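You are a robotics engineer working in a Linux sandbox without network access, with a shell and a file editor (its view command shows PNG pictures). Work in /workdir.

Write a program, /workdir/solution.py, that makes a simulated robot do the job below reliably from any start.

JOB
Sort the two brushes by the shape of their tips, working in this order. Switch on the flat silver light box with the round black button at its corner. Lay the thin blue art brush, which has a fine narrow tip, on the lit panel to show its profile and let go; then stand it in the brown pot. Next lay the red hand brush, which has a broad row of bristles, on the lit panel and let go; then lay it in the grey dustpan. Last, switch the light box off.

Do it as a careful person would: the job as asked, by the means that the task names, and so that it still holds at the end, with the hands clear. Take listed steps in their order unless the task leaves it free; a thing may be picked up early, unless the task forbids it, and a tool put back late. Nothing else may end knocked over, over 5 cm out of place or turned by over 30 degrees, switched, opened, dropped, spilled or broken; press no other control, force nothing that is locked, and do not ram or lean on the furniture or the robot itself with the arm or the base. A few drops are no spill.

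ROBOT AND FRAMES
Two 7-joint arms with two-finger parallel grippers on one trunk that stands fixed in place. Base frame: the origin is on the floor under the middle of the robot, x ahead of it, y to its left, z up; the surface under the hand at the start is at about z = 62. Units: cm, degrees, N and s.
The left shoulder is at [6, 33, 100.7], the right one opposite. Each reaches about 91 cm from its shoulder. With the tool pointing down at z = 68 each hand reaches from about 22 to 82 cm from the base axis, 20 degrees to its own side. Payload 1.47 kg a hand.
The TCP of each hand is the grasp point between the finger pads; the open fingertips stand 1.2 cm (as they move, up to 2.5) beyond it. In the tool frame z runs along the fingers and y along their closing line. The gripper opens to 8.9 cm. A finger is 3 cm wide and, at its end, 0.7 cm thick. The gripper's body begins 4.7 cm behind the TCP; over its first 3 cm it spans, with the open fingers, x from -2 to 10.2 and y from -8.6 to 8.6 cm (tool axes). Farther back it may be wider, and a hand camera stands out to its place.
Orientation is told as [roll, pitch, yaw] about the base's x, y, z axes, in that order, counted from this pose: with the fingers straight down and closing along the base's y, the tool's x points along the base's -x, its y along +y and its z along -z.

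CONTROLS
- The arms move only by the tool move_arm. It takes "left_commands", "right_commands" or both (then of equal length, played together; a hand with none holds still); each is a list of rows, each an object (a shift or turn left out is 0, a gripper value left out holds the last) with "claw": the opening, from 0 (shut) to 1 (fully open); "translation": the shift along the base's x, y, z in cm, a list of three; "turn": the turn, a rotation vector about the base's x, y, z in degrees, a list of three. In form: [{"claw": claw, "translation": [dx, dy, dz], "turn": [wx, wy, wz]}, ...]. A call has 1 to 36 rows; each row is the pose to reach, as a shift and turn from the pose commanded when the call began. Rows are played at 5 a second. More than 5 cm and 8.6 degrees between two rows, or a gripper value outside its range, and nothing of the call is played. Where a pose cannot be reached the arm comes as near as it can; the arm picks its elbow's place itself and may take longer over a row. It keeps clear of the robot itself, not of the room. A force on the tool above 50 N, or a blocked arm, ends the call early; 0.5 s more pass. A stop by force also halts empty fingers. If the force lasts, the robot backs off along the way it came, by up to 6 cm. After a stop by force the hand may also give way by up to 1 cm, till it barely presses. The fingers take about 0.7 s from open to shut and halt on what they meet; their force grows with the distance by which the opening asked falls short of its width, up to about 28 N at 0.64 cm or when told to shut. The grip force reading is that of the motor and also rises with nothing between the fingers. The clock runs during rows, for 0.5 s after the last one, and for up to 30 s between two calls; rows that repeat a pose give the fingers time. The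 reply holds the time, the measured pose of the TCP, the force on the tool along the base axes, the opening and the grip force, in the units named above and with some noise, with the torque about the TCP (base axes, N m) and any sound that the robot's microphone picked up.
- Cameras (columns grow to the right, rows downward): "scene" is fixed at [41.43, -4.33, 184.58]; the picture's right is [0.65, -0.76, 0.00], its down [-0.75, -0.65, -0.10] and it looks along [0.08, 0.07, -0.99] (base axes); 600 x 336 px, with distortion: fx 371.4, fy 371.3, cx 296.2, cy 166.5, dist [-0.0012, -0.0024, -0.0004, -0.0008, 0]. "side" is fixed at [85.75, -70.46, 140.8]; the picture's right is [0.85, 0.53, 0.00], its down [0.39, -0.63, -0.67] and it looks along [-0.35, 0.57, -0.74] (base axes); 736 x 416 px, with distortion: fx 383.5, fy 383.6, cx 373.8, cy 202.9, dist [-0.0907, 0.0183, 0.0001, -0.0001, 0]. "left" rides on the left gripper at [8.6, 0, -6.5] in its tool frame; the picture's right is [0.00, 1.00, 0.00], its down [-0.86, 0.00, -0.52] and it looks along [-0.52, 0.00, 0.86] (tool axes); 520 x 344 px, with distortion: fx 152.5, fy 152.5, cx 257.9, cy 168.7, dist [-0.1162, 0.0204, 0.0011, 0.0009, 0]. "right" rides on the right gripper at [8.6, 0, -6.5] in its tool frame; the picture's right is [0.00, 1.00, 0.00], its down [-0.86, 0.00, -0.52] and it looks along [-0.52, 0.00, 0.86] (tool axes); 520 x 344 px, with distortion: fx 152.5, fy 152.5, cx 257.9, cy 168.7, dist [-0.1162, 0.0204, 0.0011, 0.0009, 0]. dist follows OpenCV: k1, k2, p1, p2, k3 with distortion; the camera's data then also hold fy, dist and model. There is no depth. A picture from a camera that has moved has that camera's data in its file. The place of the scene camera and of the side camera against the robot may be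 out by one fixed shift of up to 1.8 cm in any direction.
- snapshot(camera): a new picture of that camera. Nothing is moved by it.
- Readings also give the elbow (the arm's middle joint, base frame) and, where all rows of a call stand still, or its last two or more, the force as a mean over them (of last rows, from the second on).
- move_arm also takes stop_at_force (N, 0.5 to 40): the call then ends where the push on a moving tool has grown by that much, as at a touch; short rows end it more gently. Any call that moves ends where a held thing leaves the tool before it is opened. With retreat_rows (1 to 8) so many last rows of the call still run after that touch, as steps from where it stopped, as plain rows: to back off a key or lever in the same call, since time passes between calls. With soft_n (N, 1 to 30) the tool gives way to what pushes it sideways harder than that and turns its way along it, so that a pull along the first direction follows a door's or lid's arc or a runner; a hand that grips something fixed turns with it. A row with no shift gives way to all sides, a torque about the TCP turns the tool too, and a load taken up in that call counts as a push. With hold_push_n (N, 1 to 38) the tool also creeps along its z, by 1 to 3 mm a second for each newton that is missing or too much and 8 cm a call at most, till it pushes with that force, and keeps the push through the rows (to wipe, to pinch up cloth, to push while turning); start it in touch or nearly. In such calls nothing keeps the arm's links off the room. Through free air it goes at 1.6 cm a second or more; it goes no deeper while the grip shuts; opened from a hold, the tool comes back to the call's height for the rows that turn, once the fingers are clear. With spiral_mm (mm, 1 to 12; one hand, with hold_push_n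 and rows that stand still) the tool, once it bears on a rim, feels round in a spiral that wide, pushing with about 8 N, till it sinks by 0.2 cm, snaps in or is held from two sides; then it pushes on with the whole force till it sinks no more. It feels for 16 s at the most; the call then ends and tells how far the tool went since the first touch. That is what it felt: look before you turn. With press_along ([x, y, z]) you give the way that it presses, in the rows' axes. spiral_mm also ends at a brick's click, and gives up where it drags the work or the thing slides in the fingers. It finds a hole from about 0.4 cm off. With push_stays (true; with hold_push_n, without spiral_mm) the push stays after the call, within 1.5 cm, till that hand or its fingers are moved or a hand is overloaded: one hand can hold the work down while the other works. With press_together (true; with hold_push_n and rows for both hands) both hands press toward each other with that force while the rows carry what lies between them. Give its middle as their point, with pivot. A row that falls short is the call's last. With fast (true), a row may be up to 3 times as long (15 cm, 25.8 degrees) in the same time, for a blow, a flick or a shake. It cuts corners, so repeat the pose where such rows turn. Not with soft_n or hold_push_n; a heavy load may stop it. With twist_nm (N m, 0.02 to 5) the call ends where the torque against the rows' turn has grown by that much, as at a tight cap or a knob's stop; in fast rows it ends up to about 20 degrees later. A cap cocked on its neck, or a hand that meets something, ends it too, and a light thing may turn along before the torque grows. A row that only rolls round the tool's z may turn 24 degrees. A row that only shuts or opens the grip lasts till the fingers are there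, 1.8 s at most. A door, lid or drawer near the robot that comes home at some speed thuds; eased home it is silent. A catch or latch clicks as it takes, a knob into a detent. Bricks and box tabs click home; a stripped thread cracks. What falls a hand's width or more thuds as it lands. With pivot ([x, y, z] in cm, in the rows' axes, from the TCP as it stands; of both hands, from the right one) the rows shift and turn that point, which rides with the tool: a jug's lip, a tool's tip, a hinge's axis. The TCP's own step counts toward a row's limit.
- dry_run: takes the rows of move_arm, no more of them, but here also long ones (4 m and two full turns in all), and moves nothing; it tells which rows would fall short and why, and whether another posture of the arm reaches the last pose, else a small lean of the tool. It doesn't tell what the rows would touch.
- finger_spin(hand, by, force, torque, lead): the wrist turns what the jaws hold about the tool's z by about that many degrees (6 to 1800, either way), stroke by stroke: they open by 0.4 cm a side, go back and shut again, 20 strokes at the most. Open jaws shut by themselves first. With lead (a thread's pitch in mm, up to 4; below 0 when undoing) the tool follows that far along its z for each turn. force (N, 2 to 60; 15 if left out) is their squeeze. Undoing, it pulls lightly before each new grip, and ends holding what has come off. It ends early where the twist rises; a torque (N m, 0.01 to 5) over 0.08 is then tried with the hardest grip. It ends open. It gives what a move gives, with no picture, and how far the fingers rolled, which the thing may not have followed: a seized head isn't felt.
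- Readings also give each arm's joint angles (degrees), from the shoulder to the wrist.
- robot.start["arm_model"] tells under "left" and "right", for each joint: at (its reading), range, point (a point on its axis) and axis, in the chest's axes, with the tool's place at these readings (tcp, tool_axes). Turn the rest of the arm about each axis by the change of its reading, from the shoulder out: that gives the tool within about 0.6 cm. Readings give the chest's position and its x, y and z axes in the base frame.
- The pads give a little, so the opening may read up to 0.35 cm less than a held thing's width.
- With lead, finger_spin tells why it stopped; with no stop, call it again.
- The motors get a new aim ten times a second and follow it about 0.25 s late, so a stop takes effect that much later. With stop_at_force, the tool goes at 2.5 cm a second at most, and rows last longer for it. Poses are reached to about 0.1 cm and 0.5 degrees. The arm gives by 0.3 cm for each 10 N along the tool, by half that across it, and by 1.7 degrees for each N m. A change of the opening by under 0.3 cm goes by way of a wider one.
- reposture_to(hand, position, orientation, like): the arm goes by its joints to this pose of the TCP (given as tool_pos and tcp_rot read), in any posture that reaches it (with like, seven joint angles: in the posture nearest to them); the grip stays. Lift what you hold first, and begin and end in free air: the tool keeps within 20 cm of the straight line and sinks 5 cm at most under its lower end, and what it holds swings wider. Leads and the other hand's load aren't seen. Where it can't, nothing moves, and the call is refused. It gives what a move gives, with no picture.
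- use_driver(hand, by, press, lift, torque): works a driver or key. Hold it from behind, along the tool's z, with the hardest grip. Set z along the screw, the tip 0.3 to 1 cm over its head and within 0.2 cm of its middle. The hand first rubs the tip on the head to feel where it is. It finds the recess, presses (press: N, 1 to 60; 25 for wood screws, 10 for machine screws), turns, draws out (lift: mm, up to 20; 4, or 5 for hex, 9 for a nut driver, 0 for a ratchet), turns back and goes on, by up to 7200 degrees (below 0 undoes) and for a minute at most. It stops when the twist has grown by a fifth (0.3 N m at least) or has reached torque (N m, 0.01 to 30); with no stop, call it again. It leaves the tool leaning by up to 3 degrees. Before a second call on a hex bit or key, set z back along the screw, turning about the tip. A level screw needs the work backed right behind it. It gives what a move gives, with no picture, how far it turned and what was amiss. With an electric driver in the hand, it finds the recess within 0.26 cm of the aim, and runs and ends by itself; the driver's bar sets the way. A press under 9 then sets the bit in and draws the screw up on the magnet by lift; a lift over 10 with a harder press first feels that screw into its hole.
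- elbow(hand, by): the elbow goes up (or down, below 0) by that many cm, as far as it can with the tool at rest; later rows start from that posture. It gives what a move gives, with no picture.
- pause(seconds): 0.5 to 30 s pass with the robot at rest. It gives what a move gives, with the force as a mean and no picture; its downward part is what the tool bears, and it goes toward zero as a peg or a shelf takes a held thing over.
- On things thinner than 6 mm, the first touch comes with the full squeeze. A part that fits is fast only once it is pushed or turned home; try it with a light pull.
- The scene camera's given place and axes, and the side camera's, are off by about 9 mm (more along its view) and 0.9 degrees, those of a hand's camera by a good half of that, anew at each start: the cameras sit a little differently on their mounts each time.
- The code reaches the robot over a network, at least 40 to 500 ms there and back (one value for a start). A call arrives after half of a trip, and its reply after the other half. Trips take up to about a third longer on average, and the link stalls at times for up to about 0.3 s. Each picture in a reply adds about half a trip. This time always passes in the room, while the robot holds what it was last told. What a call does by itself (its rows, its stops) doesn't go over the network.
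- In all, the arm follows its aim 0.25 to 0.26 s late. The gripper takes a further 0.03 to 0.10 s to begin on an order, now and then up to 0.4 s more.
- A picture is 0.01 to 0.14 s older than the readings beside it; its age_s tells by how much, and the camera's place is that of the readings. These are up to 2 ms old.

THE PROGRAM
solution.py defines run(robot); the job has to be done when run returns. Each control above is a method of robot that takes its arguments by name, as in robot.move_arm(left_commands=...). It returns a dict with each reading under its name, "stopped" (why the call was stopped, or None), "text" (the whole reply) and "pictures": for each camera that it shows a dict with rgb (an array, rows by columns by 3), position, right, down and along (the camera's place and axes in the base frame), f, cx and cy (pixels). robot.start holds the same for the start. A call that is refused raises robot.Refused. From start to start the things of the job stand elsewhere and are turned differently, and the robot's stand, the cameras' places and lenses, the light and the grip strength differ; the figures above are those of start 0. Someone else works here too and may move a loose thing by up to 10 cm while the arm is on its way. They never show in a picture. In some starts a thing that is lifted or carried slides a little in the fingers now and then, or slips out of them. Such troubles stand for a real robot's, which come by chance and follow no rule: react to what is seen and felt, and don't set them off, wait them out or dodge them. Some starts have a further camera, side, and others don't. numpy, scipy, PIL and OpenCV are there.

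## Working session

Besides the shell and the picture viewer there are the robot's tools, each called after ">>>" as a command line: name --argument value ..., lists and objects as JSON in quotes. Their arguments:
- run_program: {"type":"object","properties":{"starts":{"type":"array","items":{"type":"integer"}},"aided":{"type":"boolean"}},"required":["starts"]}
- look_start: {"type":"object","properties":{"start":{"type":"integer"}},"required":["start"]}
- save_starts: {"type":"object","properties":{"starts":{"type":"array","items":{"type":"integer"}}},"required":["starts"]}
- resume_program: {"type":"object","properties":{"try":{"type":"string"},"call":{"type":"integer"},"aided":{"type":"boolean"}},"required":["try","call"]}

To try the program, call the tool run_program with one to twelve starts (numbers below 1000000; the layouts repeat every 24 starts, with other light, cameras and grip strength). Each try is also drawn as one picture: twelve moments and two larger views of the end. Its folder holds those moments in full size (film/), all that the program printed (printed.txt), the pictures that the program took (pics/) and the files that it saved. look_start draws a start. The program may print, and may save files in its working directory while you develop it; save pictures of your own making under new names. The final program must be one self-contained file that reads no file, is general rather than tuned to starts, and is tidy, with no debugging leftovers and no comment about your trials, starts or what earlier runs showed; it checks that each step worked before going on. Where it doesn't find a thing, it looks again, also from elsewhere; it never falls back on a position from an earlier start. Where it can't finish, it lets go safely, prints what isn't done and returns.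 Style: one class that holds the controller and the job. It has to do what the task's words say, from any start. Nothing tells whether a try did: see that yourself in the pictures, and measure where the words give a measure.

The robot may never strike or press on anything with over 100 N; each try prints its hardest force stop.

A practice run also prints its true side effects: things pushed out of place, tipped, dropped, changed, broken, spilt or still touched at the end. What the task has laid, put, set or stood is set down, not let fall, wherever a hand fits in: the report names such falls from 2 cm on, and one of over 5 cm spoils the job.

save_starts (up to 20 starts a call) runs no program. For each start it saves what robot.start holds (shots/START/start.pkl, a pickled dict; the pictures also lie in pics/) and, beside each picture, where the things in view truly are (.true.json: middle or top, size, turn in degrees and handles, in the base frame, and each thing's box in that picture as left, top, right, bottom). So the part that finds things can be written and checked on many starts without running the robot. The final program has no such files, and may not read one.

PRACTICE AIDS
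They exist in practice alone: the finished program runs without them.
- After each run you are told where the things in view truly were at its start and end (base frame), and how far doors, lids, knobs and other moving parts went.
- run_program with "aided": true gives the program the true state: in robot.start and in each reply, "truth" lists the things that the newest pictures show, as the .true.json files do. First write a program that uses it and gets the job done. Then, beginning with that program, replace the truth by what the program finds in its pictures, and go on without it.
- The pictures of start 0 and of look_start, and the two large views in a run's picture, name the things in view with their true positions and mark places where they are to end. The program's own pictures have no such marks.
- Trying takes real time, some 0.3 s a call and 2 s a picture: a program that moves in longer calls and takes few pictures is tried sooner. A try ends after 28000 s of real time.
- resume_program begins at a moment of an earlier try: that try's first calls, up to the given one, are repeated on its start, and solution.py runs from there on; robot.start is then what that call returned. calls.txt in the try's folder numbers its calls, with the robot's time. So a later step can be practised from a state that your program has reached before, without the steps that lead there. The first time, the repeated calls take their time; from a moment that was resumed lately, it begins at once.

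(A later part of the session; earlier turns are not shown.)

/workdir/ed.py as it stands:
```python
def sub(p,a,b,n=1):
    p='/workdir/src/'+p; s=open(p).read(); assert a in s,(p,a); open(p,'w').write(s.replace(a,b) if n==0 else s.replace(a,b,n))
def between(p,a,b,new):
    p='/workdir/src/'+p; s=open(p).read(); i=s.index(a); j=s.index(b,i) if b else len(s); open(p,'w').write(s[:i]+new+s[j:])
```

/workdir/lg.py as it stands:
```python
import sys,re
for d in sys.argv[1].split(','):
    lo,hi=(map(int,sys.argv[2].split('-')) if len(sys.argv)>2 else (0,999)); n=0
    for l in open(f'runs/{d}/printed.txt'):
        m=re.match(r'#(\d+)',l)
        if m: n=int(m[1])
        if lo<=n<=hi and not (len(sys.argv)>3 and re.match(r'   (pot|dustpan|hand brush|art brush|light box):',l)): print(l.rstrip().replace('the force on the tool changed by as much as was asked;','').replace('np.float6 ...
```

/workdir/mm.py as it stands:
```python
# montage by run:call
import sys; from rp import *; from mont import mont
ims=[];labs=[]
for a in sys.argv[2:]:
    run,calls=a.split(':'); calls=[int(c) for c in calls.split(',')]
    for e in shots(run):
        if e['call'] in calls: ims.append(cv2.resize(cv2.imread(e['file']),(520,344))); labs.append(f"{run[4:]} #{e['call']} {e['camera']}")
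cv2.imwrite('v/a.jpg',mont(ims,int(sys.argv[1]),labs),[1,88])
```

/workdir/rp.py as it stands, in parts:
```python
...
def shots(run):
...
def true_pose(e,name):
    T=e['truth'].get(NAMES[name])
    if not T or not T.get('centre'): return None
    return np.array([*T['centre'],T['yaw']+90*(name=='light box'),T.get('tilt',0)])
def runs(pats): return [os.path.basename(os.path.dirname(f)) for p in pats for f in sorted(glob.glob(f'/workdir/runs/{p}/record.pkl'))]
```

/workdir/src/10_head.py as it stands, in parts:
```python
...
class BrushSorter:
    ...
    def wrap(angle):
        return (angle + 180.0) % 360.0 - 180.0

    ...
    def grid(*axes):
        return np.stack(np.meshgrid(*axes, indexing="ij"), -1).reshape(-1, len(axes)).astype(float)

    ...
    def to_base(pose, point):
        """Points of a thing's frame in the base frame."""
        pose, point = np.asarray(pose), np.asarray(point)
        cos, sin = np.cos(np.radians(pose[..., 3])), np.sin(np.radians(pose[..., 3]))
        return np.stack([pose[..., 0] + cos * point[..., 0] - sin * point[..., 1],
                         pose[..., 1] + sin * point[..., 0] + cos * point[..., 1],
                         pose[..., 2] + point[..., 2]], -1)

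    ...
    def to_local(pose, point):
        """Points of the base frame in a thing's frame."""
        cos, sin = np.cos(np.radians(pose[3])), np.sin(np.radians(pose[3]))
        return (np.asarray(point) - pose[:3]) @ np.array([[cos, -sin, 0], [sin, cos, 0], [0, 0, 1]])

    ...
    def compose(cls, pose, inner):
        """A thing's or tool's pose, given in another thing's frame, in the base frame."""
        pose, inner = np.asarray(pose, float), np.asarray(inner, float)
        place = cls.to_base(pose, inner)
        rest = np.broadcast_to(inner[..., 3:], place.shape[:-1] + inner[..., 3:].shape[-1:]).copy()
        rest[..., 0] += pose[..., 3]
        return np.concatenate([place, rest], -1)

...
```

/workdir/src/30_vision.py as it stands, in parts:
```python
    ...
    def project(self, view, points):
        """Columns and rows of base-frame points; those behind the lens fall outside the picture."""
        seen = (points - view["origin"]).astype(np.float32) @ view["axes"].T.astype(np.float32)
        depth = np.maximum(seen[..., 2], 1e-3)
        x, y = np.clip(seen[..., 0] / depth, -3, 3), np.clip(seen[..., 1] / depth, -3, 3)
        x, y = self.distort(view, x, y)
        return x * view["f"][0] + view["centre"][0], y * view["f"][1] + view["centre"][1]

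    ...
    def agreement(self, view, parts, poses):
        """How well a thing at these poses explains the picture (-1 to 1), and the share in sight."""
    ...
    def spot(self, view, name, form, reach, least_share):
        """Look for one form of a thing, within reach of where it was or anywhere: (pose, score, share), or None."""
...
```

```bash
cd /workdir; python3 lg.py 019_start40 76-140 | grep -v "^   \(pot\|art brush\)" | cut -c1-150 | grep -v "^#.* move" ; python3 lg.py 019_start38 80-100 | grep -v "^   \(pot\|art brush\)" | cut -c1-150;  python3 mm.py 3 019_start37:77,79,81 019_start40:77,79,82,127 019_start38:86
```

```text
#77 snap right
   hand brush: True [ 71.   -3.9  64.2 271. ] brush on its back d0.8 sc [0, (0.87, 1.0), 0, 0] err [ 0.4 -1.5] 2 tilt 177
   plan_grasp ['hand brush', 'dustpan'] -> ((4.9780749390898915), 'right', array([  5.1,   0. ,   3.7,   0. , -15. ]), 0)  (0.7s)
   plan_grasp ['hand brush', 'dustpan'] -> ((4.9780749390898915), 'right', array([  5.1,   0. ,   3.7,   0. , -15. ]), 0)  (0.7s)
#80 snap right
   dustpan: False [ 58.9 -36.9  62.   -0.4]  d1.7 sc [0]
   hand brush: True [ 69.7  -4.4  64.2 266.2] brush on its back d0.7 sc [0, (0.8, 0.96), 0, 0] err [-0.9 -2. ] -3 tilt 177
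   plan_grasp ['hand brush', 'dustpan'] -> ((4.375787962341449), 'right', array([4.5, 0. , 3.4, 0. , 0. ]), 0)  (0.7s)
#82 snap right
   dustpan: False [ 58.9 -36.9  62.   -0.4]  d1.7 sc [0]
   hand brush: True [ 69.5  -6.1  64.2 265.1] brush on its back d0.7 sc [0, (0.72, 0.93), 0, 0] err [-1.1 -3.7] -4 tilt 177
#85 snap right
   between_fingers ['right', 'hand brush'] -> True  (0.0s)
   out_of_balance ['right'] -> True  (0.0s)
   set_down [] -> -0.009999999999990905  (0.0s)
Setback: the hand brush was taken by its end
#92 snap right
   hand brush: True [ 69.4  -4.2  64.2 262.2] brush on its back d0.8 sc [0, (0.83, 1.0), 0, 0] err [-0.5 -1.9] -3 tilt 177
   plan_grasp ['hand brush', 'dustpan'] -> ((4.30580522503914), 'right', array([4.5, 0. , 3.4, 0. , 0. ]), 0)  (0.7s)
   plan_grasp ['hand brush', 'dustpan'] -> ((4.30580522503914), 'right', array([4.5, 0. , 3.4, 0. , 0. ]), 0)  (0.7s)
#94 snap right
   dustpan: False [ 58.9 -36.9  62.   -0.4]  d1.7 sc [0]
   hand brush: True [ 68.7  -5.9  64.2 261.8] brush on its back d0.8 sc [0, (0.71, 0.93), 0, 0] err [-1.2 -3.6] -3 tilt 177
   plan_grasp ['hand brush', 'dustpan'] -> ((4.184806214819415), 'right', array([4.5, 0. , 3.4, 0. , 0. ]), 0)  (0.7s)
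#96 snap right
   dustpan: False [ 58.9 -36.9  62.   -0.4]  d1.7 sc [0]
   hand brush: True [ 70.3  -4.8  64.2 267.5] brush on its back d1.1 sc [0, (0.64, 0.81), 0, 0] err [ 0.4 -2.5] 2 tilt 177
   plan_grasp ['hand brush', 'dustpan'] -> ((4.482264746515605), 'right', array([  4.5,   0. ,   3.4, 180. ,   0. ]), 0)  (0.7s)
#99 snap right
   dustpan: False [ 58.9 -36.9  62.   -0.4]  d1.7 sc [0]
   hand brush: True [ 69.7  -0.3  64.2 261.9] brush on its back d0.8 sc [0, (0.7, 1.0), 0, 0] err [-0.2  2. ] -3 tilt 177
   plan_grasp ['hand brush', 'dustpan'] -> ((4.820449037033129), 'right', array([  4.5,   0. ,   3.4, 180. ,   0. ]), 0)  (0.6s)
#101 snap right
   dustpan: False [ 58.9 -36.9  62.   -0.4]  d1.7 sc [0]
   hand brush: True [ 69.   -3.7  64.2 262.5] brush on its back d0.6 sc [0, (0.76, 1.0), 0, 0] err [-0.9 -1.4] -3 tilt 177
Setback: the hand brush was not seen to lie still
   plan_grasp ['hand brush', 'dustpan'] -> ((4.289511275320681), 'right', array([4.5, 0. , 3.4, 0. , 0. ]), 0)  (0.7s)
   plan_grasp ['hand brush', 'dustpan'] -> ((4.289511275320681), 'right', array([4.5, 0. , 3.4, 0. , 0. ]), 0)  (0.7s)
#104 snap right
   dustpan: False [ 58.9 -36.9  62.   -0.4]  d1.7 sc [0]
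   hand brush: True [ 70.1  -5.7  64.2 267.9] brush on its back d0.8 sc [0, (0.73, 0.93), 0, 0] err [ 0.2 -3.4] 3 tilt 177
   plan_grasp ['hand brush', 'dustpan'] -> ((4.380096211993025), 'right', array([4.5, 0. , 3.4, 0. , 0. ]), 0)  (0.7s)
#106 snap right
   dustpan: False [ 58.9 -36.9  62.   -0.4]  d1.7 sc [0]
   hand brush: True [ 68.9  -5.9  64.2 262.5] brush on its back d0.9 sc [0, (0.64, 0.87), 0, 0] err [-1.  -3.6] -3 tilt 177
#109 snap right
   between_fingers ['right', 'hand brush'] -> True  (0.0s)
   out_of_balance ['right'] -> True  (0.0s)
   set_down [] -> 0.01999999999999602  (0.0s)
Setback: the hand brush was taken by its end
#116 snap right
   hand brush: True [ 70.1  -4.5  64.2 265.4] brush on its back d0.8 sc [0, (0.84, 1.0), 0, 0] err [ 0.7 -2.2] 2 tilt 177
   plan_grasp ['hand brush', 'dustpan'] -> ((4.429451301106976), 'right', array([4.5, 0. , 3.4, 0. , 0. ]), 0)  (0.7s)
   plan_grasp ['hand brush', 'dustpan'] -> ((4.429451301106976), 'right', array([4.5, 0. , 3.4, 0. , 0. ]), 0)  (0.6s)
#118 snap right
   dustpan: False [ 58.9 -36.9  62.   -0.4]  d1.7 sc [0]
   hand brush: True [ 68.2  -5.9  64.2 258.8] brush on its back d0.8 sc [0, (0.7, 0.92), 0, 0] err [-1.2 -3.6] -4 tilt 177
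   plan_grasp ['hand brush', 'dustpan'] -> ((4.146033249601124), 'right', array([4.5, 0. , 3.4, 0. , 0. ]), 0)  (0.7s)
#120 snap right
   dustpan: False [ 58.9 -36.9  62.   -0.4]  d1.7 sc [0]
   hand brush: True [ 69.4  -6.1  64.2 265.9] brush on its back d0.9 sc [0, (0.67, 0.86), 0, 0] err [-0.  -3.8] 3 tilt 177
#123 snap right
   between_fingers ['right', 'hand brush'] -> True  (0.0s)
   out_of_balance ['right'] -> False  (0.0s)
   plan_ending ['dustpan'] -> ((3.8337056925492377), array([ 65. , -38.4,  65.7, 229.6,   0. ]))  (0.1s)
#127 snap right
   in hand: off [ 3.7 -0.   0.9] tilt 177
   dustpan: False [ 58.9 -36.9  62.   -0.4]  dinf sc [0]
Setback: the dustpan is no longer where it was
#133 snap left
   in hand: off [3.7 0.  0.8] tilt 177
   dustpan: True [ 58.8 -36.9  62.   -0.2]  d1.0 sc [(0.97, 1.0)] err [-0.4  0.1] -0 tilt 0
   plan_ending ['dustpan'] -> ((3.9816336042823215), array([ 72.2, -39.9,  65.7, 319.8,   0. ]))  (0.1s)
#139 snap right
   in hand: off [ 3.8 -0.   0.9] tilt 177
   dustpan: False [ 58.8 -36.9  62.   -0.2]  dinf sc [0]
Setback: the dustpan is no longer where it was
   plan_ending ['light box'] -> ((4.473031994261298), array([ 64.9,  -4.6,  67.6, 284.4,   0. ]))  (1.0s)
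#80 move r t204 p[60.61, 6.89, 76.63] r[-0.1, 0.0, 94.4] F[-0.2, -0.2, 0.3] w6.31 q[-113, -72, 119, 64, 60, 74, 98]
#81 move r t209 p[60.56, 6.98, 67.63] r[-0.1, 0.0, 94.4] F[0.4, -0.3, 0.6] w6.31 q[-115, -81, 122, 61, 65, 67, 98]
#82 snap right
   between_fingers ['right', 'hand brush'] -> True  (0.0s)
#83 move r t211 p[60.61, 6.98, 67.69] r[-0.1, -0.1, 94.2] F[0.0, -0.3, 3.1] w3.61 q[-115, -81, 122, 61, 65, 67, 98]
#84 move r t213 p[60.57, 6.99, 71.64] r[-0.1, -0.3, 94.1] F[0.1, 0.1, -2.3] w3.61 q[-113, -77, 120, 64, 64, 70, 97]
   out_of_balance ['right'] -> False  (0.0s)
   plan_ending ['dustpan'] -> ((4.137461310473965), array([ 70.8, -36.1,  65.7, 483.9,   0. ]))  (0.1s)
#85 move r t219 p[70.76, -36.25, 73.62] r[0.0, 0.0, 123.5] F[-0.3, 0.1, -2.0] w3.61 q[-146, -72, 119, 75, 63, 68, 25]
#86 snap right
   in hand: off [ 3.4 -0.   0.9] tilt 177
   dustpan: False [ 64.6 -36.9  62.  353.9]  dinf sc [0]
Setback: the dustpan is no longer where it was
#87 move r t224 p[58.39, -26.79, 109.6] r[-0.1, 0.0, 136.3] F[-0.2, 0.8, -2.6] w3.61 q[-114, -36, 92, 81, 37, 96, 27]
#88 move r t229 p[58.38, -26.86, 109.63] r[-0.1, 0.0, -92.4] F[-1.6, 0.3, -2.4] w3.61 q[-122, -20, 115, 82, 18, 89, -93]
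#89 move r t234 p[36.92, -32.87, 109.67] r[0.1, 0.0, -28.2] F[-0.2, -0.5, -1.9] w3.61 q[-129, 42, 147, 124, -21, 93, -128]
#90 move l t240 p[52.45, 11.16, 109.71] r[0.0, -6.5, 114.5] F[-0.2, 0.1, 0.1] w8.83 q[30, 12, -3, 79, -3, 93, -39]
#91 move l t245 p[52.46, 11.19, 109.74] r[-0.1, -16.4, -109.5] F[0.2, 0.5, 0.2] w8.86 q[31, 7, -15, 88, 18, 86, 85]
#92 move l t250 p[58.79, -26.35, 83.96] r[-0.1, -19.9, -59.7] F[-0.4, -0.2, -0.6] w8.86 q[50, 67, -7, 40, 13, 54, 163]
#93 snap left
   in hand: off [3.4 0.  0.9] tilt 177
   dustpan: True [ 64.9 -37.3  62.  353.6]  d1.0 sc [(0.97, 1.0)] err [-0.2 -0.1] -0 tilt 0
   plan_ending ['dustpan'] -> ((4.375620636506201), array([ 70.8, -39.4,  65.7, 583.6,   0. ]))  (0.1s)
#94 move l t256 p[52.55, 11.2, 109.82] r[0.1, -16.4, -109.4] F[-0.1, 0.3, 0.2] w8.86 q[33, 7, -17, 89, 18, 86, 85]
#95 move l t261 p[52.56, 11.27, 109.83] r[0.1, -6.4, 114.3] F[-0.1, 0.0, -0.4] w8.86 q[28, 12, -1, 79, -4, 94, -39]
#96 move l t266 p[37.08, 33.23, 109.8] r[0.1, 0.1, 28.5] F[-0.2, 0.1, -0.6] w8.82 q[16, -33, -12, 124, -6, 88, -145]
#97 move r t270 p[56.9, -28.74, 92.84] r[-0.2, -0.1, -79.0] F[0.5, -0.4, -2.1] w3.61 q[-130, -15, 131, 111, 13, 60, -105]
#98 move r t273 p[70.74, -39.47, 73.65] r[-0.2, 0.0, -136.5] F[-0.4, -0.4, -3.0] w3.61 q[-158, -62, 138, 76, 44, 59, -71]
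#99 snap right
   in hand: off [3.5 0.1 2.3] tilt 175
   dustpan: True [ 64.5 -37.3  62.  353.2]  d1.6 sc [(0.5, 0.72)] err [-0.6 -0.1] -1 tilt 0
#100 move r t276 p[70.4, -39.5, 72.55] r[-0.2, 0.0, -136.5] F[0.0, 0.2, -2.9] w3.61 q[-158, -62, 138, 77, 44, 58, -72]
```

View /workdir/v/a.jpg

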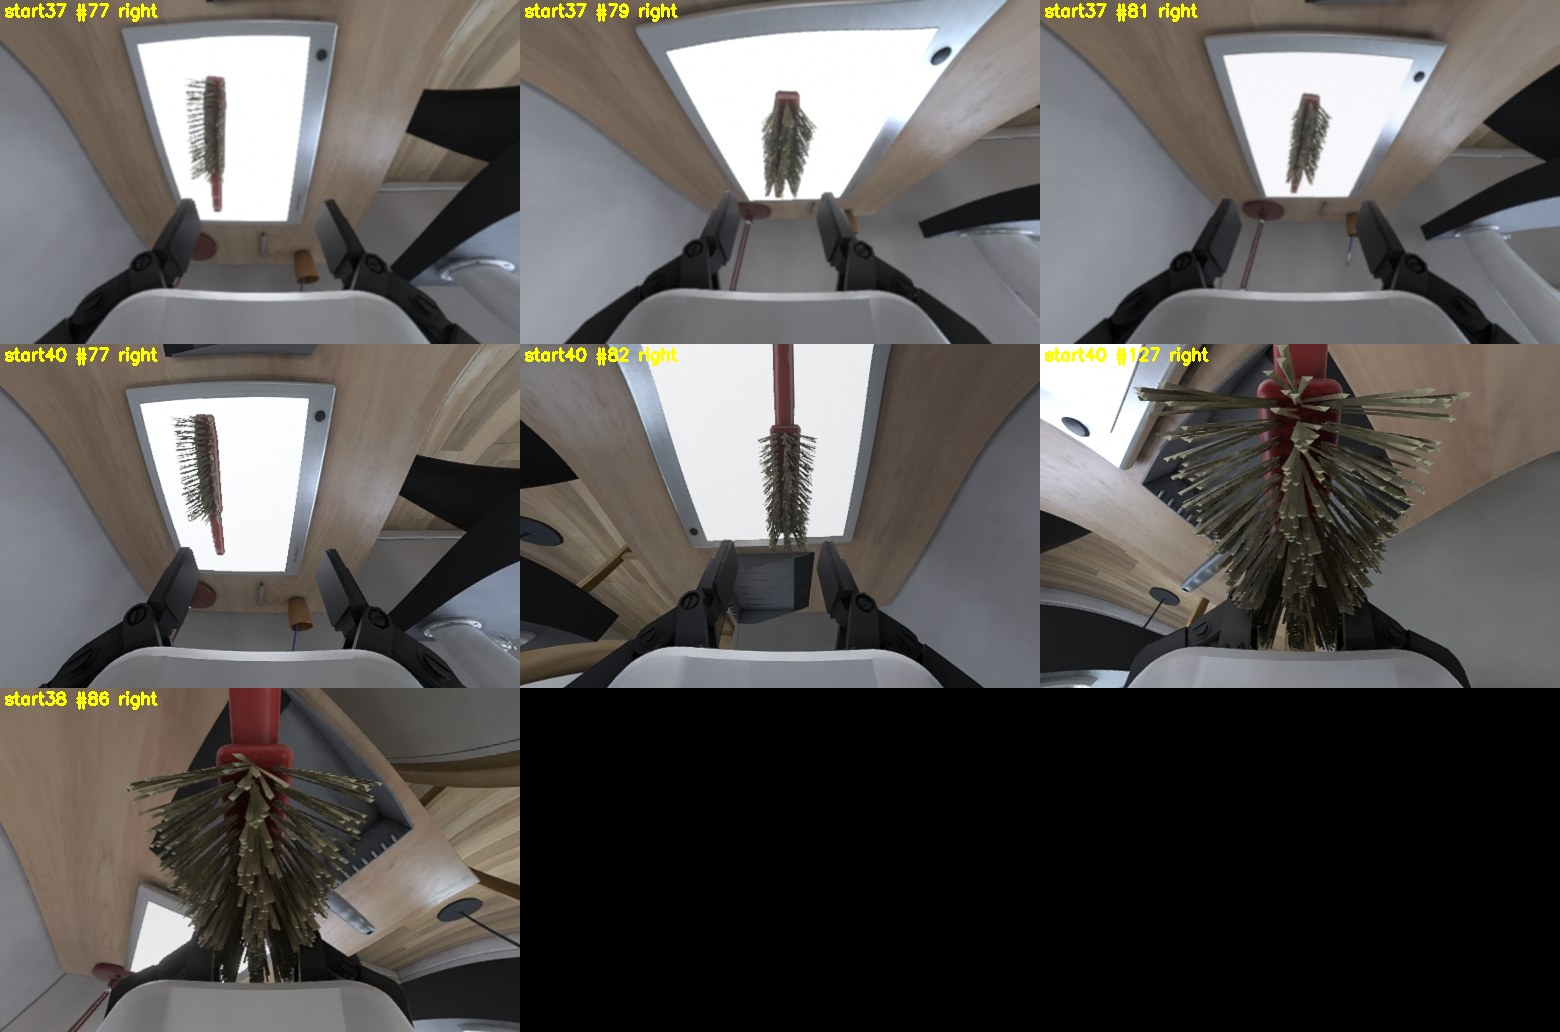

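```bash
cd /workdir; cat > t9.py <<'E'
import sys; from rp import *; from mont import mont
want={'019_start37':[77,79],'019_start40':[77,82,99,101]}
ims=[];labs=[]
for run,calls in want.items():
    for e in shots(run):
        if e['call'] not in calls: continue
        B,v,p=e['make'](); T=true_pose(e,'hand brush'); P=np.array([T[0],T[1],64.2,T[3]])
        im=cv2.resize(p['rgb'][...,::-1],None,fx=3,fy=3,interpolation=cv2.INTER_CUBIC)
        bm=cv2.resize(np.clip(np.dstack([v['maps']['white'],v['maps']['bristly'],v['maps']['red']])*127+127,0,255).astype(np.uint8),None,fx=3,fy=3)
        for pts,c in ((B.grid([-1.5,14.2],[-1.8,1.8],0.3),(255,0,0)),(B.grid([-1.5,14.2],[-1.8,1.8],2.3),(255,255,0)),(B.grid([-0.5,13.4],[-2.4,0,2.4],6.2),(255,0,255)),(B.grid([-14.2,-8],[-1.1,1.1],1.2),(0,200,255))):
            u,w=B.project(v,B.to_base(P,pts))
            for a,b in zip(u,w):
                for I in (im,bm): cv2.circle(I,(int(a*3+1),int(b*3+1)),3,c,-1)
        u,w=B.project(v,B.to_base(P,np.array([[3,0,2.]]))); a=int(np.clip(u[0]*3,130,1430)); b=int(np.clip(w[0]*3,330,700))
        ims.append(np.hstack([im[b-330:b+330,a-130:a+130],bm[b-330:b+330,a-130:a+130]])); labs.append(f'{run} {e["call"]}')
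cv2.imwrite('v/a.jpg',np.vstack([np.hstack(ims[:3]),np.hstack(ims[3:])]),[1,88])
E
python3 t9.py
```

```text
(no output)
```

View /workdir/v/a.jpg

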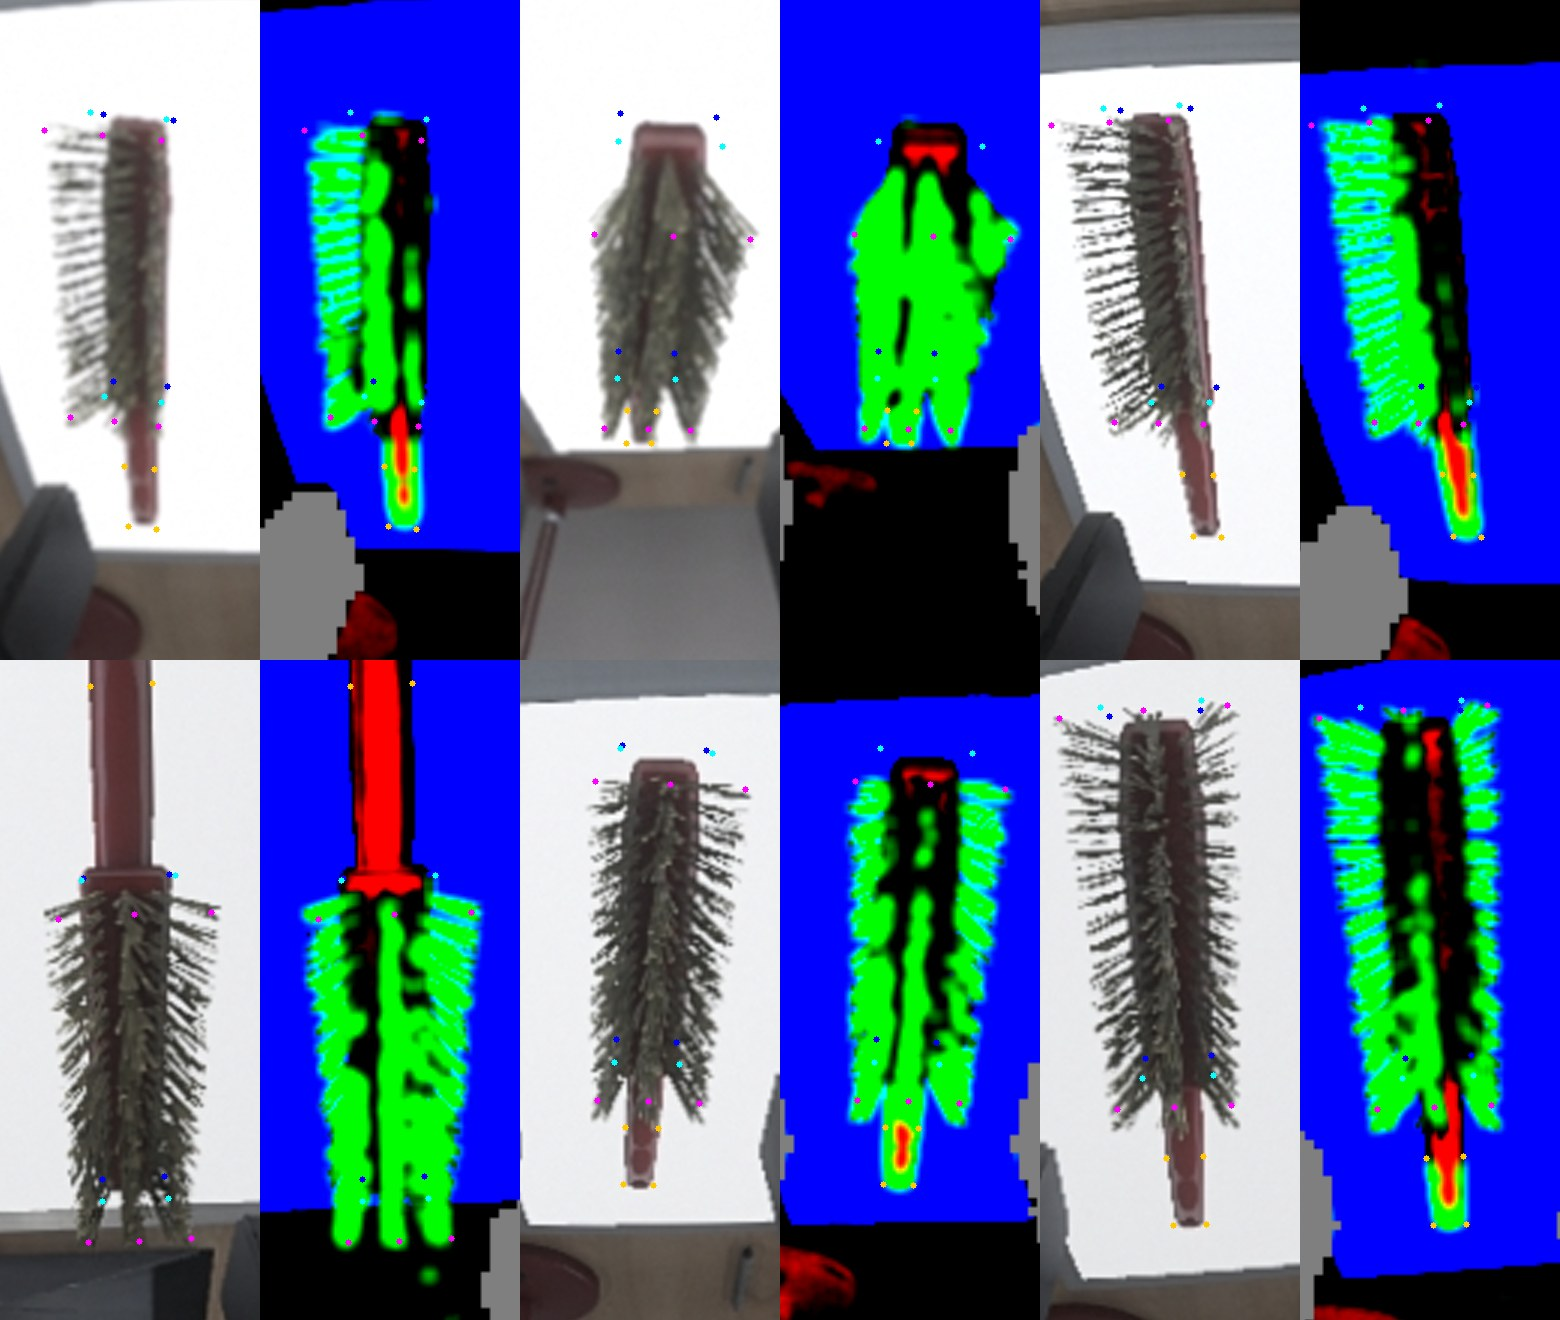

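```bash
cd /workdir; python3 - <<'E'
from ed import *
between('30_vision.py','            "brush on its back": (0.55','            "pot": (0.4','''            "brush on its back": (0.55, 0.8, 5, 360, [
                ("bristly", 4, grid(head, [-2.0, 2.0], 5.4)), ("red", 2, grid(handle[1:-2], 0, 1.2)),
                ("bristly", -2, grid([-2.2, -3.0, 15.0, 15.8], [-2.4, 2.4], 6.2)),
                ("red", -1, grid(handle[:-2], [-1.8, 1.8], 1.2)), ("red", -2, grid(head[1:-1], 0, 6.0)),
                ("wood", -1, grid(head, [-1.0, 1.0], 2.0)), ("white", -1, grid(head, [-1.0, 1.0], 2.0))]),
''')
E
python3 ef.py '018*' '019*' | cut -c1-170 | grep -v "tilt [01] 0  .*0, 0, 0\]"
```

```text
start23 76 tilt 1 0  [ 0.  -0.2 -4.3] 0 [(0.97, 0.97), (0.55, 0.87), 0, 0]
start37 13 tilt 0 0  [ 0.6 -0.  -3.9] 0 [(0.98, 1.0), 0, (0.51, 1.0), 0]
start37 79 tilt 177 1  [ 0.4 -0.1 -3. ] 0 [0, (0.62, 1.0), 0, 0]
start37 96 tilt 177 1  [-0.2  0.2 -3. ] -1 [0, (0.8, 1.0), 0, 0]
start37 98 tilt 177 1  [ 0.3 -0.  -3. ] -2 [0, (0.77, 0.95), 0, 0]
018_start38 10 0.0 NONE
start38 53 tilt 0 0  [ 0.6 -0.  -3.9] 0 [(0.94, 0.94), 0, (0.53, 0.97), 0]
start38 64 tilt 90 3  [-0.2  1.  -1.8] 0 [(0.62, 1.0), (0.62, 0.93), (0.64, 1.0), (0.96, 0.98)]
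start38 66 tilt 90 3  [-0.3  1.2 -1.8] 2 [(0.56, 0.79), (0.58, 0.98), (0.7, 0.97), (0.85, 0.9)]
start38 68 tilt 90 3  [ 0.2  1.1 -1.8] 1 [(0.55, 0.66), (0.55, 0.98), (0.63, 0.84), (0.87, 0.87)]
start38 78 tilt 90 3  [-0.1  1.3 -1.8] -0 [(0.48, 0.68), (0.56, 0.98), (0.57, 0.97), (0.8, 0.87)]
start38 80 tilt 90 3  [-1.   1.1 -1.8] 1 [(0.5, 0.63), 0, (0.64, 1.0), (0.81, 0.87)]
start38 90 tilt 90 3  [-0.9  1.1 -1.8] 3 [(0.43, 0.63), 0, (0.63, 1.0), (0.81, 0.87)]
start38 101 tilt 90 3  [-0.4  1.2 -1.8] 0 [(0.59, 1.0), 0, (0.52, 1.0), (0.85, 1.0)]
start38 104 tilt 90 3  [-0.3  1.3 -1.8] -0 [(0.62, 0.97), (0.59, 1.0), (0.65, 1.0), (0.99, 1.0)]
start38 106 tilt 90 3  [-0.2  1.4 -1.8] 0 [(0.65, 1.0), (0.56, 1.0), (0.65, 1.0), (0.99, 1.0)]
start38 111 tilt 90 3  [-0.3  1.4 -1.8] 1 [(0.64, 1.0), 0, (0.62, 1.0), (0.95, 1.0)]
start38 126 tilt 90 3  [-0.3  1.4 -1.8] 1 [(0.66, 1.0), (0.57, 1.0), (0.65, 1.0), (0.99, 1.0)]
start38 135 tilt 90 3  [-0.4  1.3 -1.8] 0 [(0.63, 1.0), (0.64, 1.0), (0.65, 1.0), (1.0, 1.0)]
start40 78 tilt 177 1  [-0.8  0.8 -3. ] 4 [0, (0.65, 1.0), 0, 0]
start40 96 tilt 177 1  [ 0.2  0.1 -3. ] 0 [0, (0.87, 1.0), (0.56, 1.0), (0.6, 1.0)]
start40 98 tilt 177 1  [ 0. -0. -3.] -3 [0, (0.79, 0.95), (0.51, 1.0), 0]
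start37 13 tilt 0 0  [ 0.6 -0.  -3.9] 0 [(0.98, 1.0), 0, (0.52, 1.0), 0]
start37 77 tilt 177 1  [ 0.4 -0.2 -3. ] 1 [0, (0.63, 1.0), 0, 0]
start37 79 tilt 177 1  [12.6 -0.2 -3. ] 177 [0, (0.57, 0.9), 0, 0]
start37 81 tilt 177 1  [-0.5 -0.  -3. ] 1 [0, (0.64, 1.0), 0, 0]
start37 85 tilt 177 1  [12.8 -0.2 -3. ] 179 [0, (0.56, 0.91), 0, 0]
019_start38 10 0.0 NONE
start38 54 tilt 0 0  [ 0.6 -0.  -3.9] 0 [(0.94, 0.94), 0, (0.56, 0.97), 0]
start38 65 tilt 177 1  [-0.3  0.  -3. ] -1 [0, (0.82, 0.95), 0, (0.56, 1.0)]
start38 67 tilt 177 1  [ 0.   0.1 -3. ] -1 [0, (0.98, 0.99), 0, 0]
start38 77 tilt 177 1  [ 0.5  0.1 -3. ] -0 [0, (0.89, 0.99), 0, 0]
start38 79 tilt 177 1  [ 3.4  0.  -3. ] 1 [0, (0.61, 0.99), 0, 0]
start38 105 tilt 176 1  [ 0.5 -0.2 -3.6] 0 [0, (0.9, 0.9), 0, 0]
start40 77 tilt 177 1  [ 0.7  0.9 -3. ] 5 [0, (0.6, 1.0), 0, 0]
start40 80 tilt 177 1  [ 0.4 -0.2 -3. ] -1 [0, (0.87, 1.0), 0, 0]
start40 82 tilt 177 1  [12.9 -0.1 -3. ] 179 [0, (0.62, 1.0), 0, 0]
start40 92 tilt 177 1  [ 0.1  0.  -3. ] -1 [0, (0.87, 1.0), 0, (0.51, 1.0)]
start40 94 tilt 177 1  [ 0.6 -0.  -3. ] 0 [0, (0.85, 0.94), 0, 0]
start40 101 tilt 177 1  [-0.8 -0.2 -3. ] -0 [0, (0.85, 1.0), 0, 0]
start40 116 tilt 177 1  [ 0.6  0.1 -3. ] -1 [0, (0.86, 1.0), 0, 0]
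start40 118 tilt 177 1  [ 0.7 -0.1 -3. ] -2 [0, (0.85, 0.94), 0, 0]
start40 120 tilt 177 1  [ 0.7 -0.  -3. ] -2 [0, (0.82, 0.9), 0, 0]
start40 144 tilt 177 1  [ 0.6 -0.1 -3. ] -1 [0, (0.83, 0.9), 0, 0]
```

```bash
cd /workdir; cat > t9.py <<'E'
import sys; from rp import *
for run in runs(['018*','019*']):
    for e in shots(run):
        T=true_pose(e,'hand brush')
        if T is None or T[4]<150 or e['state']['held'] or e['camera']=='scene': continue
        o=np.array(e['readings'][e['camera']+'_tool_pos'])
        if np.linalg.norm(o[:2]-T[:2])>14 or o[2]<T[2]+8: continue
        B,v,p=e['make'](); P=np.array([T[0],T[1],T[2]-3,T[3]]); parts=B.shapes['brush on its back'][-1]
        poses=B.compose(P,B.grid(np.arange(-1,1.1,.25),np.arange(-.6,.7,.2),0,[-2,-1,0,1,2])); s,sh=B.agreement(v,parts,poses); k=s.argmax()
        B.things['hand brush']=np.array([T[0]+2,T[1]-3,62,0]); h=B.spot(v,'hand brush','brush on its back',13,0.45)
        print(run,e['call'],f'{s[k]:.2f} {sh[k]:.2f}',np.array([10*B.agreement(v,[q],poses[k:k+1])[0][0] for q in parts]), h and (round(h[1],2),B.to_local(P,h[0][:3]),round(B.wrap(h[0][3]-P[3]))))
E
python3 t9.py
```

```text
018_start37 79 0.61 1.00 [ 2.   9.6  8.9 10.  10.  -5.7  9.8] (0.62, array([ 0.4, -0.1,  0. ]), 0)
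018_start37 96 0.81 1.00 [ 8.2 10.  10.  10.  10.  -7.9 10. ] (0.8, array([-0.2,  0.2,  0. ]), -1)
018_start37 98 0.77 0.95 [ 8.4  9.5  7.3 10.  10.  -6.7  9.8] (0.77, array([ 0.3, -0. ,  0. ]), -2)
018_start37 114 0.82 1.00 [ 8.6  9.7 10.  10.  10.  -6.9  9.3] (0.82, array([-0. ,  0.2,  0. ]), -1)
018_start37 116 0.74 0.94 [ 7.5  9.7  7.2  9.8 10.  -7.7 10. ] (0.74, array([0.3, 0. , 0. ]), -2)
018_start37 132 0.75 1.00 [ 6.   9.9 10.  10.  10.  -6.7  9.7] (0.75, array([0.1, 0.4, 0. ]), -1)
018_start37 134 0.74 0.94 [ 7.8  9.5  7.2  9.7 10.  -7.9 10. ] (0.74, array([ 0., -0., -0.]), -2)
018_start37 150 0.81 1.00 [ 8.3 10.  10.  10.  10.  -7.4 10. ] (0.8, array([-0.3,  0.1,  0. ]), -1)
018_start37 152 0.74 0.94 [ 7.6 10.   7.4  9.2 10.  -8.3 10. ] (0.74, array([ 0.2, -0. ,  0. ]), -2)
018_start37 168 0.80 1.00 [ 7.2 10.  10.  10.  10.  -4.6 10. ] (0.8, array([-0.5, -0. , -0. ]), -1)
018_start40 78 0.63 1.00 [ 2.   9.   9.8 10.  10.  -3.7 10. ] (0.65, array([-0.8,  0.8, -0. ]), 4)
018_start40 96 0.86 1.00 [ 8.8 10.  10.  10.  10.  -1.3  8.4] (0.87, array([ 0.2,  0.1, -0. ]), 0)
018_start40 98 0.78 0.94 [ 8.8  8.5  6.9 10.  10.  -5.  10. ] (0.79, array([ 0., -0.,  0.]), -3)
018_start40 114 0.87 1.00 [ 8.9 10.  10.  10.  10.  -1.6  8.5] (0.87, array([0.2, 0.1, 0. ]), -2)
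018_start40 116 0.79 0.93 [ 9.   9.4  6.2 10.  10.  -4.6 10. ] (0.8, array([ 0.3, -0. ,  0. ]), -3)
018_start40 132 0.87 1.00 [ 9.  10.  10.  10.  10.  -2.7  9.9] (0.87, array([ 0.2,  0.1, -0. ]), 0)
018_start40 134 0.76 0.92 [ 8.   9.3  6.2 10.  10.  -4.7 10. ] (0.76, array([-0.2,  0.1,  0. ]), -2)
018_start40 150 0.87 1.00 [ 9.  10.  10.  10.  10.  -2.4 10. ] (0.87, array([-0.1,  0.1,  0. ]), -1)
018_start40 152 0.76 0.91 [ 8.5  9.7  6.2  9.9 10.  -6.4 10. ] (0.76, array([ 0.2, -0.4, -0. ]), -5)
018_start40 168 0.88 1.00 [ 9.2 10.  10.  10.  10.  -2.9 10. ] (0.88, array([-0.2,  0.1, -0. ]), -2)
019_start37 77 0.62 1.00 [ 2.8  9.6  8.8 10.  10.  -6.3  9.2] (0.63, array([ 0.4, -0.2,  0. ]), 1)
019_start37 79 0.55 1.00 [  9.7 -10.    9.6  10.   10.   -6.5  10. ] (0.57, array([12.6, -0.2, -0. ]), 177)
019_start37 81 0.63 1.00 [ 9.2 -4.4 10.  10.  10.  -5.5 10. ] (0.64, array([-0.5, -0. ,  0. ]), 1)
019_start37 83 0.56 1.00 [  9.3 -10.    8.8  10.   10.   -2.2  10. ] (0.61, array([13.1, -0.2,  0. ]), 177)
019_start37 85 0.61 1.00 [ 8.5 -4.7 10.  10.  10.  -6.  10. ] (0.56, array([12.8, -0.2,  0. ]), 179)
019_start37 87 0.56 1.00 [  9.  -10.    9.6  10.   10.   -2.9  10. ] (0.62, array([12.9, -0.3,  0. ]), 177)
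019_start37 89 0.60 1.00 [ 7.  -1.9  9.9 10.  10.  -5.7 10. ] (0.61, array([-0.4, -0.1,  0. ]), 0)
019_start37 91 0.55 1.00 [  9.1 -10.    9.2  10.   10.   -3.2  10. ] None
019_start37 93 0.61 1.00 [ 7.5 -2.4 10.  10.  10.  -6.2 10. ] (0.62, array([-0.4, -0.1,  0. ]), 1)
019_start37 95 0.55 1.00 [  9.9 -10.    9.7  10.   10.   -7.4  10. ] (0.63, array([12.9, -0.3,  0. ]), 177)
019_start38 65 0.82 0.95 [ 5.7 10.   7.5 10.  10.   8.7 10. ] (0.82, array([-0.3,  0. ,  0. ]), -1)
019_start38 67 0.98 0.99 [ 9.9 10.  10.   8.3 10.   9.8 10. ] (0.98, array([0. , 0.1, 0. ]), -1)
019_start38 77 0.88 0.99 [ 9.  10.  10.   8.3 10.   0.2 10. ] (0.89, array([ 0.5,  0.1, -0. ]), 0)
019_start38 79 0.59 0.86 [ 3.9  4.  10.   4.2 10.  -0.5 10. ] (0.61, array([ 3.4,  0. , -0. ]), 1)
019_start38 105 0.90 0.90 [ 9.9  6.  10.   5.  10.  10.  10. ] (0.9, array([ 0.5, -0.2, -0.6]), 0)
019_start40 77 0.58 1.00 [ 0.6  9.5  8.4 10.  10.  -3.6 10. ] (0.6, array([ 0.7,  0.9, -0. ]), 5)
019_start40 80 0.88 1.00 [ 8.9 10.  10.  10.  10.  -0.8  9.3] (0.87, array([ 0.4, -0.2,  0. ]), -1)
019_start40 82 0.86 0.94 [ 9.7  8.  10.   6.7 10.   0.9  8.9] (0.62, array([12.9, -0.1,  0. ]), 179)
019_start40 92 0.87 1.00 [ 8.6 10.  10.  10.  10.  -1.9 10. ] (0.87, array([0.1, 0. , 0. ]), -1)
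019_start40 94 0.85 0.94 [ 9.6  8.  10.   6.7 10.  -0.   9.8] (0.85, array([ 0.6, -0. ,  0. ]), 0)
019_start40 96 0.80 0.89 [ 9.9  5.7 10.   4.5 10.   0.   9.3] (0.81, array([0.8, 0.1, 0. ]), -1)
019_start40 99 0.85 1.00 [ 9.9  4.8 10.  10.  10.   1.2 10. ] (0.85, array([-0.8, -0.1, -0. ]), 0)
019_start40 101 0.84 1.00 [ 8.8  7.2 10.  10.  10.   0.1 10. ] (0.85, array([-0.8, -0.2, -0. ]), 0)
019_start40 104 0.86 0.94 [ 9.9  8.  10.   6.6 10.  -0.5 10. ] (0.87, array([0. , 0.1, 0. ]), 0)
019_start40 106 0.82 0.90 [ 9.9  6.  10.   5.  10.   0.2  9.1] (0.83, array([ 0.6, -0.1, -0. ]), 0)
019_start40 116 0.85 1.00 [ 8.8 10.  10.  10.  10.  -4.2 10. ] (0.86, array([0.6, 0.1, 0. ]), -1)
019_start40 118 0.85 0.94 [ 9.1  8.  10.   6.7 10.   2.1  9.4] (0.85, array([ 0.7, -0.1, -0. ]), -2)
019_start40 120 0.81 0.90 [ 9.5  6.  10.   5.  10.   0.7  9.9] (0.82, array([ 0.7, -0. ,  0. ]), -2)
019_start40 144 0.81 0.90 [ 9.5  6.  10.   5.  10.   2.2  8.5] (0.83, array([ 0.6, -0.1, -0. ]), -1)
```

```bash
cd /workdir; python3 - <<'E'
from ed import *
between('30_vision.py','            "brush on its back": (0.55','            "pot": (0.4','''            "brush on its back": (0.6, 0.8, 5, 360, [
                ("bristly", 4, grid(span(-0.5, 13.4, 9), [-2.0, 2.0], 5.4)), ("red", 3, grid(handle[1:-2], 0, 1.2)),
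                ("bristly", -2, grid([-2.2, -3.0, 15.0, 15.8], [-2.4, 2.4], 6.2)),
                ("red", -1, grid(handle[:-2], [-1.8, 1.8], 1.2)), ("red", -2, grid(head[1:-1], 0, 6.0)),
                ("white", -1, grid(head[1:], [-1.0, 1.0], 2.0))]),
''')
E
python3 t9.py | cut -c1-140 | awk 'NR%2==0 || /019/'; python3 ef.py '018*' '019*' | cut -c1-170 | grep -v "tilt [01] 0  .*0, 0, 0\]" | grep -v "tilt 17"
```

```text
018_start37 96 0.94 1.00 [ 8.  10.  10.  10.  10.   9.5] (0.94, array([ 0.1,  0.2, -0. ]), 0)
018_start37 114 0.93 1.00 [ 7.9  9.6 10.  10.  10.  10. ] (0.93, array([-0.6,  0.1, -0. ]), -1)
018_start37 132 0.90 1.00 [ 7.1  9.9 10.  10.  10.   9.3] (0.91, array([0.2, 0.4, 0. ]), -1)
018_start37 150 0.94 1.00 [ 8.3  9.9 10.  10.  10.  10. ] (0.94, array([-0.4,  0.1,  0. ]), -1)
018_start37 168 0.92 1.00 [ 7.8 10.  10.  10.  10.   9.1] (0.92, array([ 0.2,  0.3, -0. ]), -1)
018_start40 96 0.98 1.00 [ 9.4 10.  10.  10.  10.  10. ] (0.98, array([-0.1,  0.4, -0. ]), -1)
018_start40 114 0.96 1.00 [ 8.9  9.9 10.  10.  10.  10. ] (0.96, array([ 0. ,  0.4, -0. ]), -1)
018_start40 132 0.98 1.00 [ 9.2 10.  10.  10.  10.  10. ] (0.97, array([-0.3,  0.3,  0. ]), -1)
018_start40 150 0.97 1.00 [ 9.3  9.7 10.  10.  10.  10. ] (0.98, array([-0.3,  0.3,  0. ]), -1)
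018_start40 168 0.98 1.00 [ 9.3 10.  10.  10.  10.  10. ] (0.97, array([-0.4,  0.3, -0. ]), -1)
019_start37 77 0.75 1.00 [ 2.9  9.6  8.8 10.  10.   9.1] (0.75, array([ 0.4, -0.2,  0. ]), 1)
019_start37 79 0.53 1.00 [  9.8 -10.    9.6  10.   10.   10. ] (0.58, array([12.6,  0. , -0. ]), 178)
019_start37 81 0.65 1.00 [ 9.2 -4.   9.7 10.  10.  10. ] (0.65, array([-0.3, -0. ,  0. ]), 1)
019_start37 83 0.52 1.00 [  9.8 -10.    9.6  10.   10.   10. ] (0.62, array([12. ,  0.2,  0. ]), -180)
019_start37 85 0.61 1.00 [ 8.5 -4.7 10.  10.  10.  10. ] (0.62, array([-0.3, -0.2,  0. ]), 0)
019_start37 87 0.51 1.00 [  9.3 -10.    9.9  10.   10.   10. ] (0.65, array([13. , -0.4,  0. ]), 176)
019_start37 89 0.64 1.00 [ 7.2 -1.9  9.9 10.  10.  10. ] (0.65, array([-0.2, -0.1,  0. ]), 0)
019_start37 91 0.51 1.00 [  9.3 -10.    9.7  10.   10.   10. ] (0.65, array([13. , -0.3, -0. ]), 176)
019_start37 93 0.65 1.00 [ 7.9 -2.3  9.9 10.  10.  10. ] (0.66, array([-0.1, -0.1, -0. ]), 0)
019_start37 95 0.53 1.00 [  9.9 -10.    9.9  10.   10.   10. ] (0.64, array([12.9,  0.2,  0. ]), -176)
019_start38 65 0.85 0.94 [ 6.3 10.   7.5 10.  10.  10. ] (0.85, array([0. , 0.2, 0. ]), 0)
019_start38 67 0.99 0.99 [ 9.9 10.  10.   9.2 10.  10. ] (0.99, array([ 0.7,  0. , -0. ]), 0)
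019_start38 77 0.94 0.99 [ 8.5 10.  10.   8.3 10.  10. ] (0.95, array([0.3, 0. , 0. ]), 0)
019_start38 79 0.64 0.86 [ 2.7  5.9 10.   4.2 10.  10. ] (0.69, array([ 3.5, -0. ,  0. ]), 0)
019_start38 105 0.87 0.87 [10.  6. 10.  5. 10. 10.] (0.87, array([ 0.7, -0.2, -0.6]), 0)
019_start40 77 0.69 1.00 [ 1.   9.5  8.4 10.  10.  10. ] (0.69, array([-0. ,  0.2, -0. ]), -1)
019_start40 80 0.97 0.99 [ 9.3 10.  10.   8.9 10.  10. ] (0.97, array([ 0.1, -0.2,  0. ]), -1)
019_start40 82 0.92 0.93 [ 9.9  8.   9.8  6.7 10.   9.1] (0.91, array([ 0.7, -0.3,  0. ]), 0)
019_start40 92 0.99 1.00 [ 9.6 10.  10.  10.  10.  10. ] (0.99, array([ 0. ,  0.2, -0. ]), 0)
019_start40 94 0.92 0.93 [ 9.9  8.  10.   6.7 10.   9.7] (0.92, array([ 0.5, -0. ,  0. ]), 0)
019_start40 96 0.85 0.86 [ 9.9  6.  10.   4.2 10.   9. ] (0.85, array([ 0.8, -0. , -0. ]), -1)
019_start40 99 0.90 1.00 [ 9.7  5.9 10.  10.  10.  10. ] (0.9, array([-0.5,  0.1,  0. ]), 0)
019_start40 101 0.91 1.00 [ 7.9  8.9 10.  10.  10.   9.8] (0.91, array([-0. , -0.4,  0. ]), 0)
019_start40 104 0.93 0.93 [10.   8.  10.   6.6 10.  10. ] (0.92, array([ 0., -0.,  0.]), 0)
019_start40 106 0.86 0.87 [10.  6. 10.  5. 10.  9.] (0.86, array([0.4, 0. , 0. ]), 0)
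019_start40 116 0.96 1.00 [ 8.7 10.  10.  10.  10.  10. ] (0.96, array([ 0.1,  0.3, -0. ]), -1)
019_start40 118 0.90 0.93 [ 9.2  8.  10.   6.7 10.   9.3] (0.91, array([ 0.6, -0.1, -0. ]), -1)
019_start40 120 0.86 0.87 [ 9.9  6.  10.   5.  10.   9.6] (0.87, array([ 0.7, -0.1,  0. ]), -1)
019_start40 144 0.84 0.87 [ 9.4  6.  10.   5.  10.   8.6] (0.85, array([ 0.6, -0.1, -0. ]), 0)
start37 13 tilt 0 0  [ 0.6 -0.  -3.9] 0 [(0.98, 1.0), 0, (0.51, 1.0), 0]
018_start38 10 0.0 NONE
start38 53 tilt 0 0  [ 0.6 -0.  -3.9] 0 [(0.94, 0.94), 0, (0.53, 0.97), 0]
start38 64 tilt 90 3  [-0.2  1.  -1.8] 0 [(0.62, 1.0), (0.64, 0.89), (0.64, 1.0), (0.96, 0.98)]
start38 66 tilt 90 3  [-0.3  1.2 -1.8] 2 [(0.56, 0.79), (0.64, 0.98), (0.7, 0.97), (0.85, 0.9)]
start38 68 tilt 90 3  [ 0.2  1.1 -1.8] 1 [(0.55, 0.66), (0.63, 0.98), (0.63, 0.84), (0.87, 0.87)]
start38 78 tilt 90 3  [-0.1  1.3 -1.8] -0 [(0.48, 0.68), 0, (0.57, 0.97), (0.8, 0.87)]
start38 80 tilt 90 3  [-1.   1.1 -1.8] 1 [(0.5, 0.63), 0, (0.64, 1.0), (0.81, 0.87)]
start38 90 tilt 90 3  [-0.9  1.1 -1.8] 3 [(0.43, 0.63), 0, (0.63, 1.0), (0.81, 0.87)]
start38 101 tilt 90 3  [-0.4  1.2 -1.8] 0 [(0.59, 1.0), 0, (0.52, 1.0), (0.85, 1.0)]
start38 104 tilt 90 3  [-0.3  1.3 -1.8] -0 [(0.62, 0.97), (0.62, 1.0), (0.65, 1.0), (0.99, 1.0)]
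start38 106 tilt 90 3  [-0.2  1.4 -1.8] 0 [(0.65, 1.0), (0.61, 1.0), (0.65, 1.0), (0.99, 1.0)]
start38 111 tilt 90 3  [-0.3  1.4 -1.8] 1 [(0.64, 1.0), 0, (0.62, 1.0), (0.95, 1.0)]
start38 126 tilt 90 3  [-0.3  1.4 -1.8] 1 [(0.66, 1.0), (0.63, 1.0), (0.65, 1.0), (0.99, 1.0)]
start38 135 tilt 90 3  [-0.4  1.3 -1.8] 0 [(0.63, 1.0), (0.69, 1.0), (0.65, 1.0), (1.0, 1.0)]
start40 54 tilt 0 0  [ 0.8 -0.1 -3.9] -1 [(0.88, 0.89), (0.66, 1.0), 0, 0]
start37 13 tilt 0 0  [ 0.6 -0.  -3.9] 0 [(0.98, 1.0), 0, (0.52, 1.0), 0]
019_start38 10 0.0 NONE
start38 54 tilt 0 0  [ 0.6 -0.  -3.9] 0 [(0.94, 0.94), 0, (0.56, 0.97), 0]
start40 53 tilt 0 0  [ 0.8 -0.1 -3.9] -0 [(0.9, 0.93), (0.68, 1.0), 0, 0]
```

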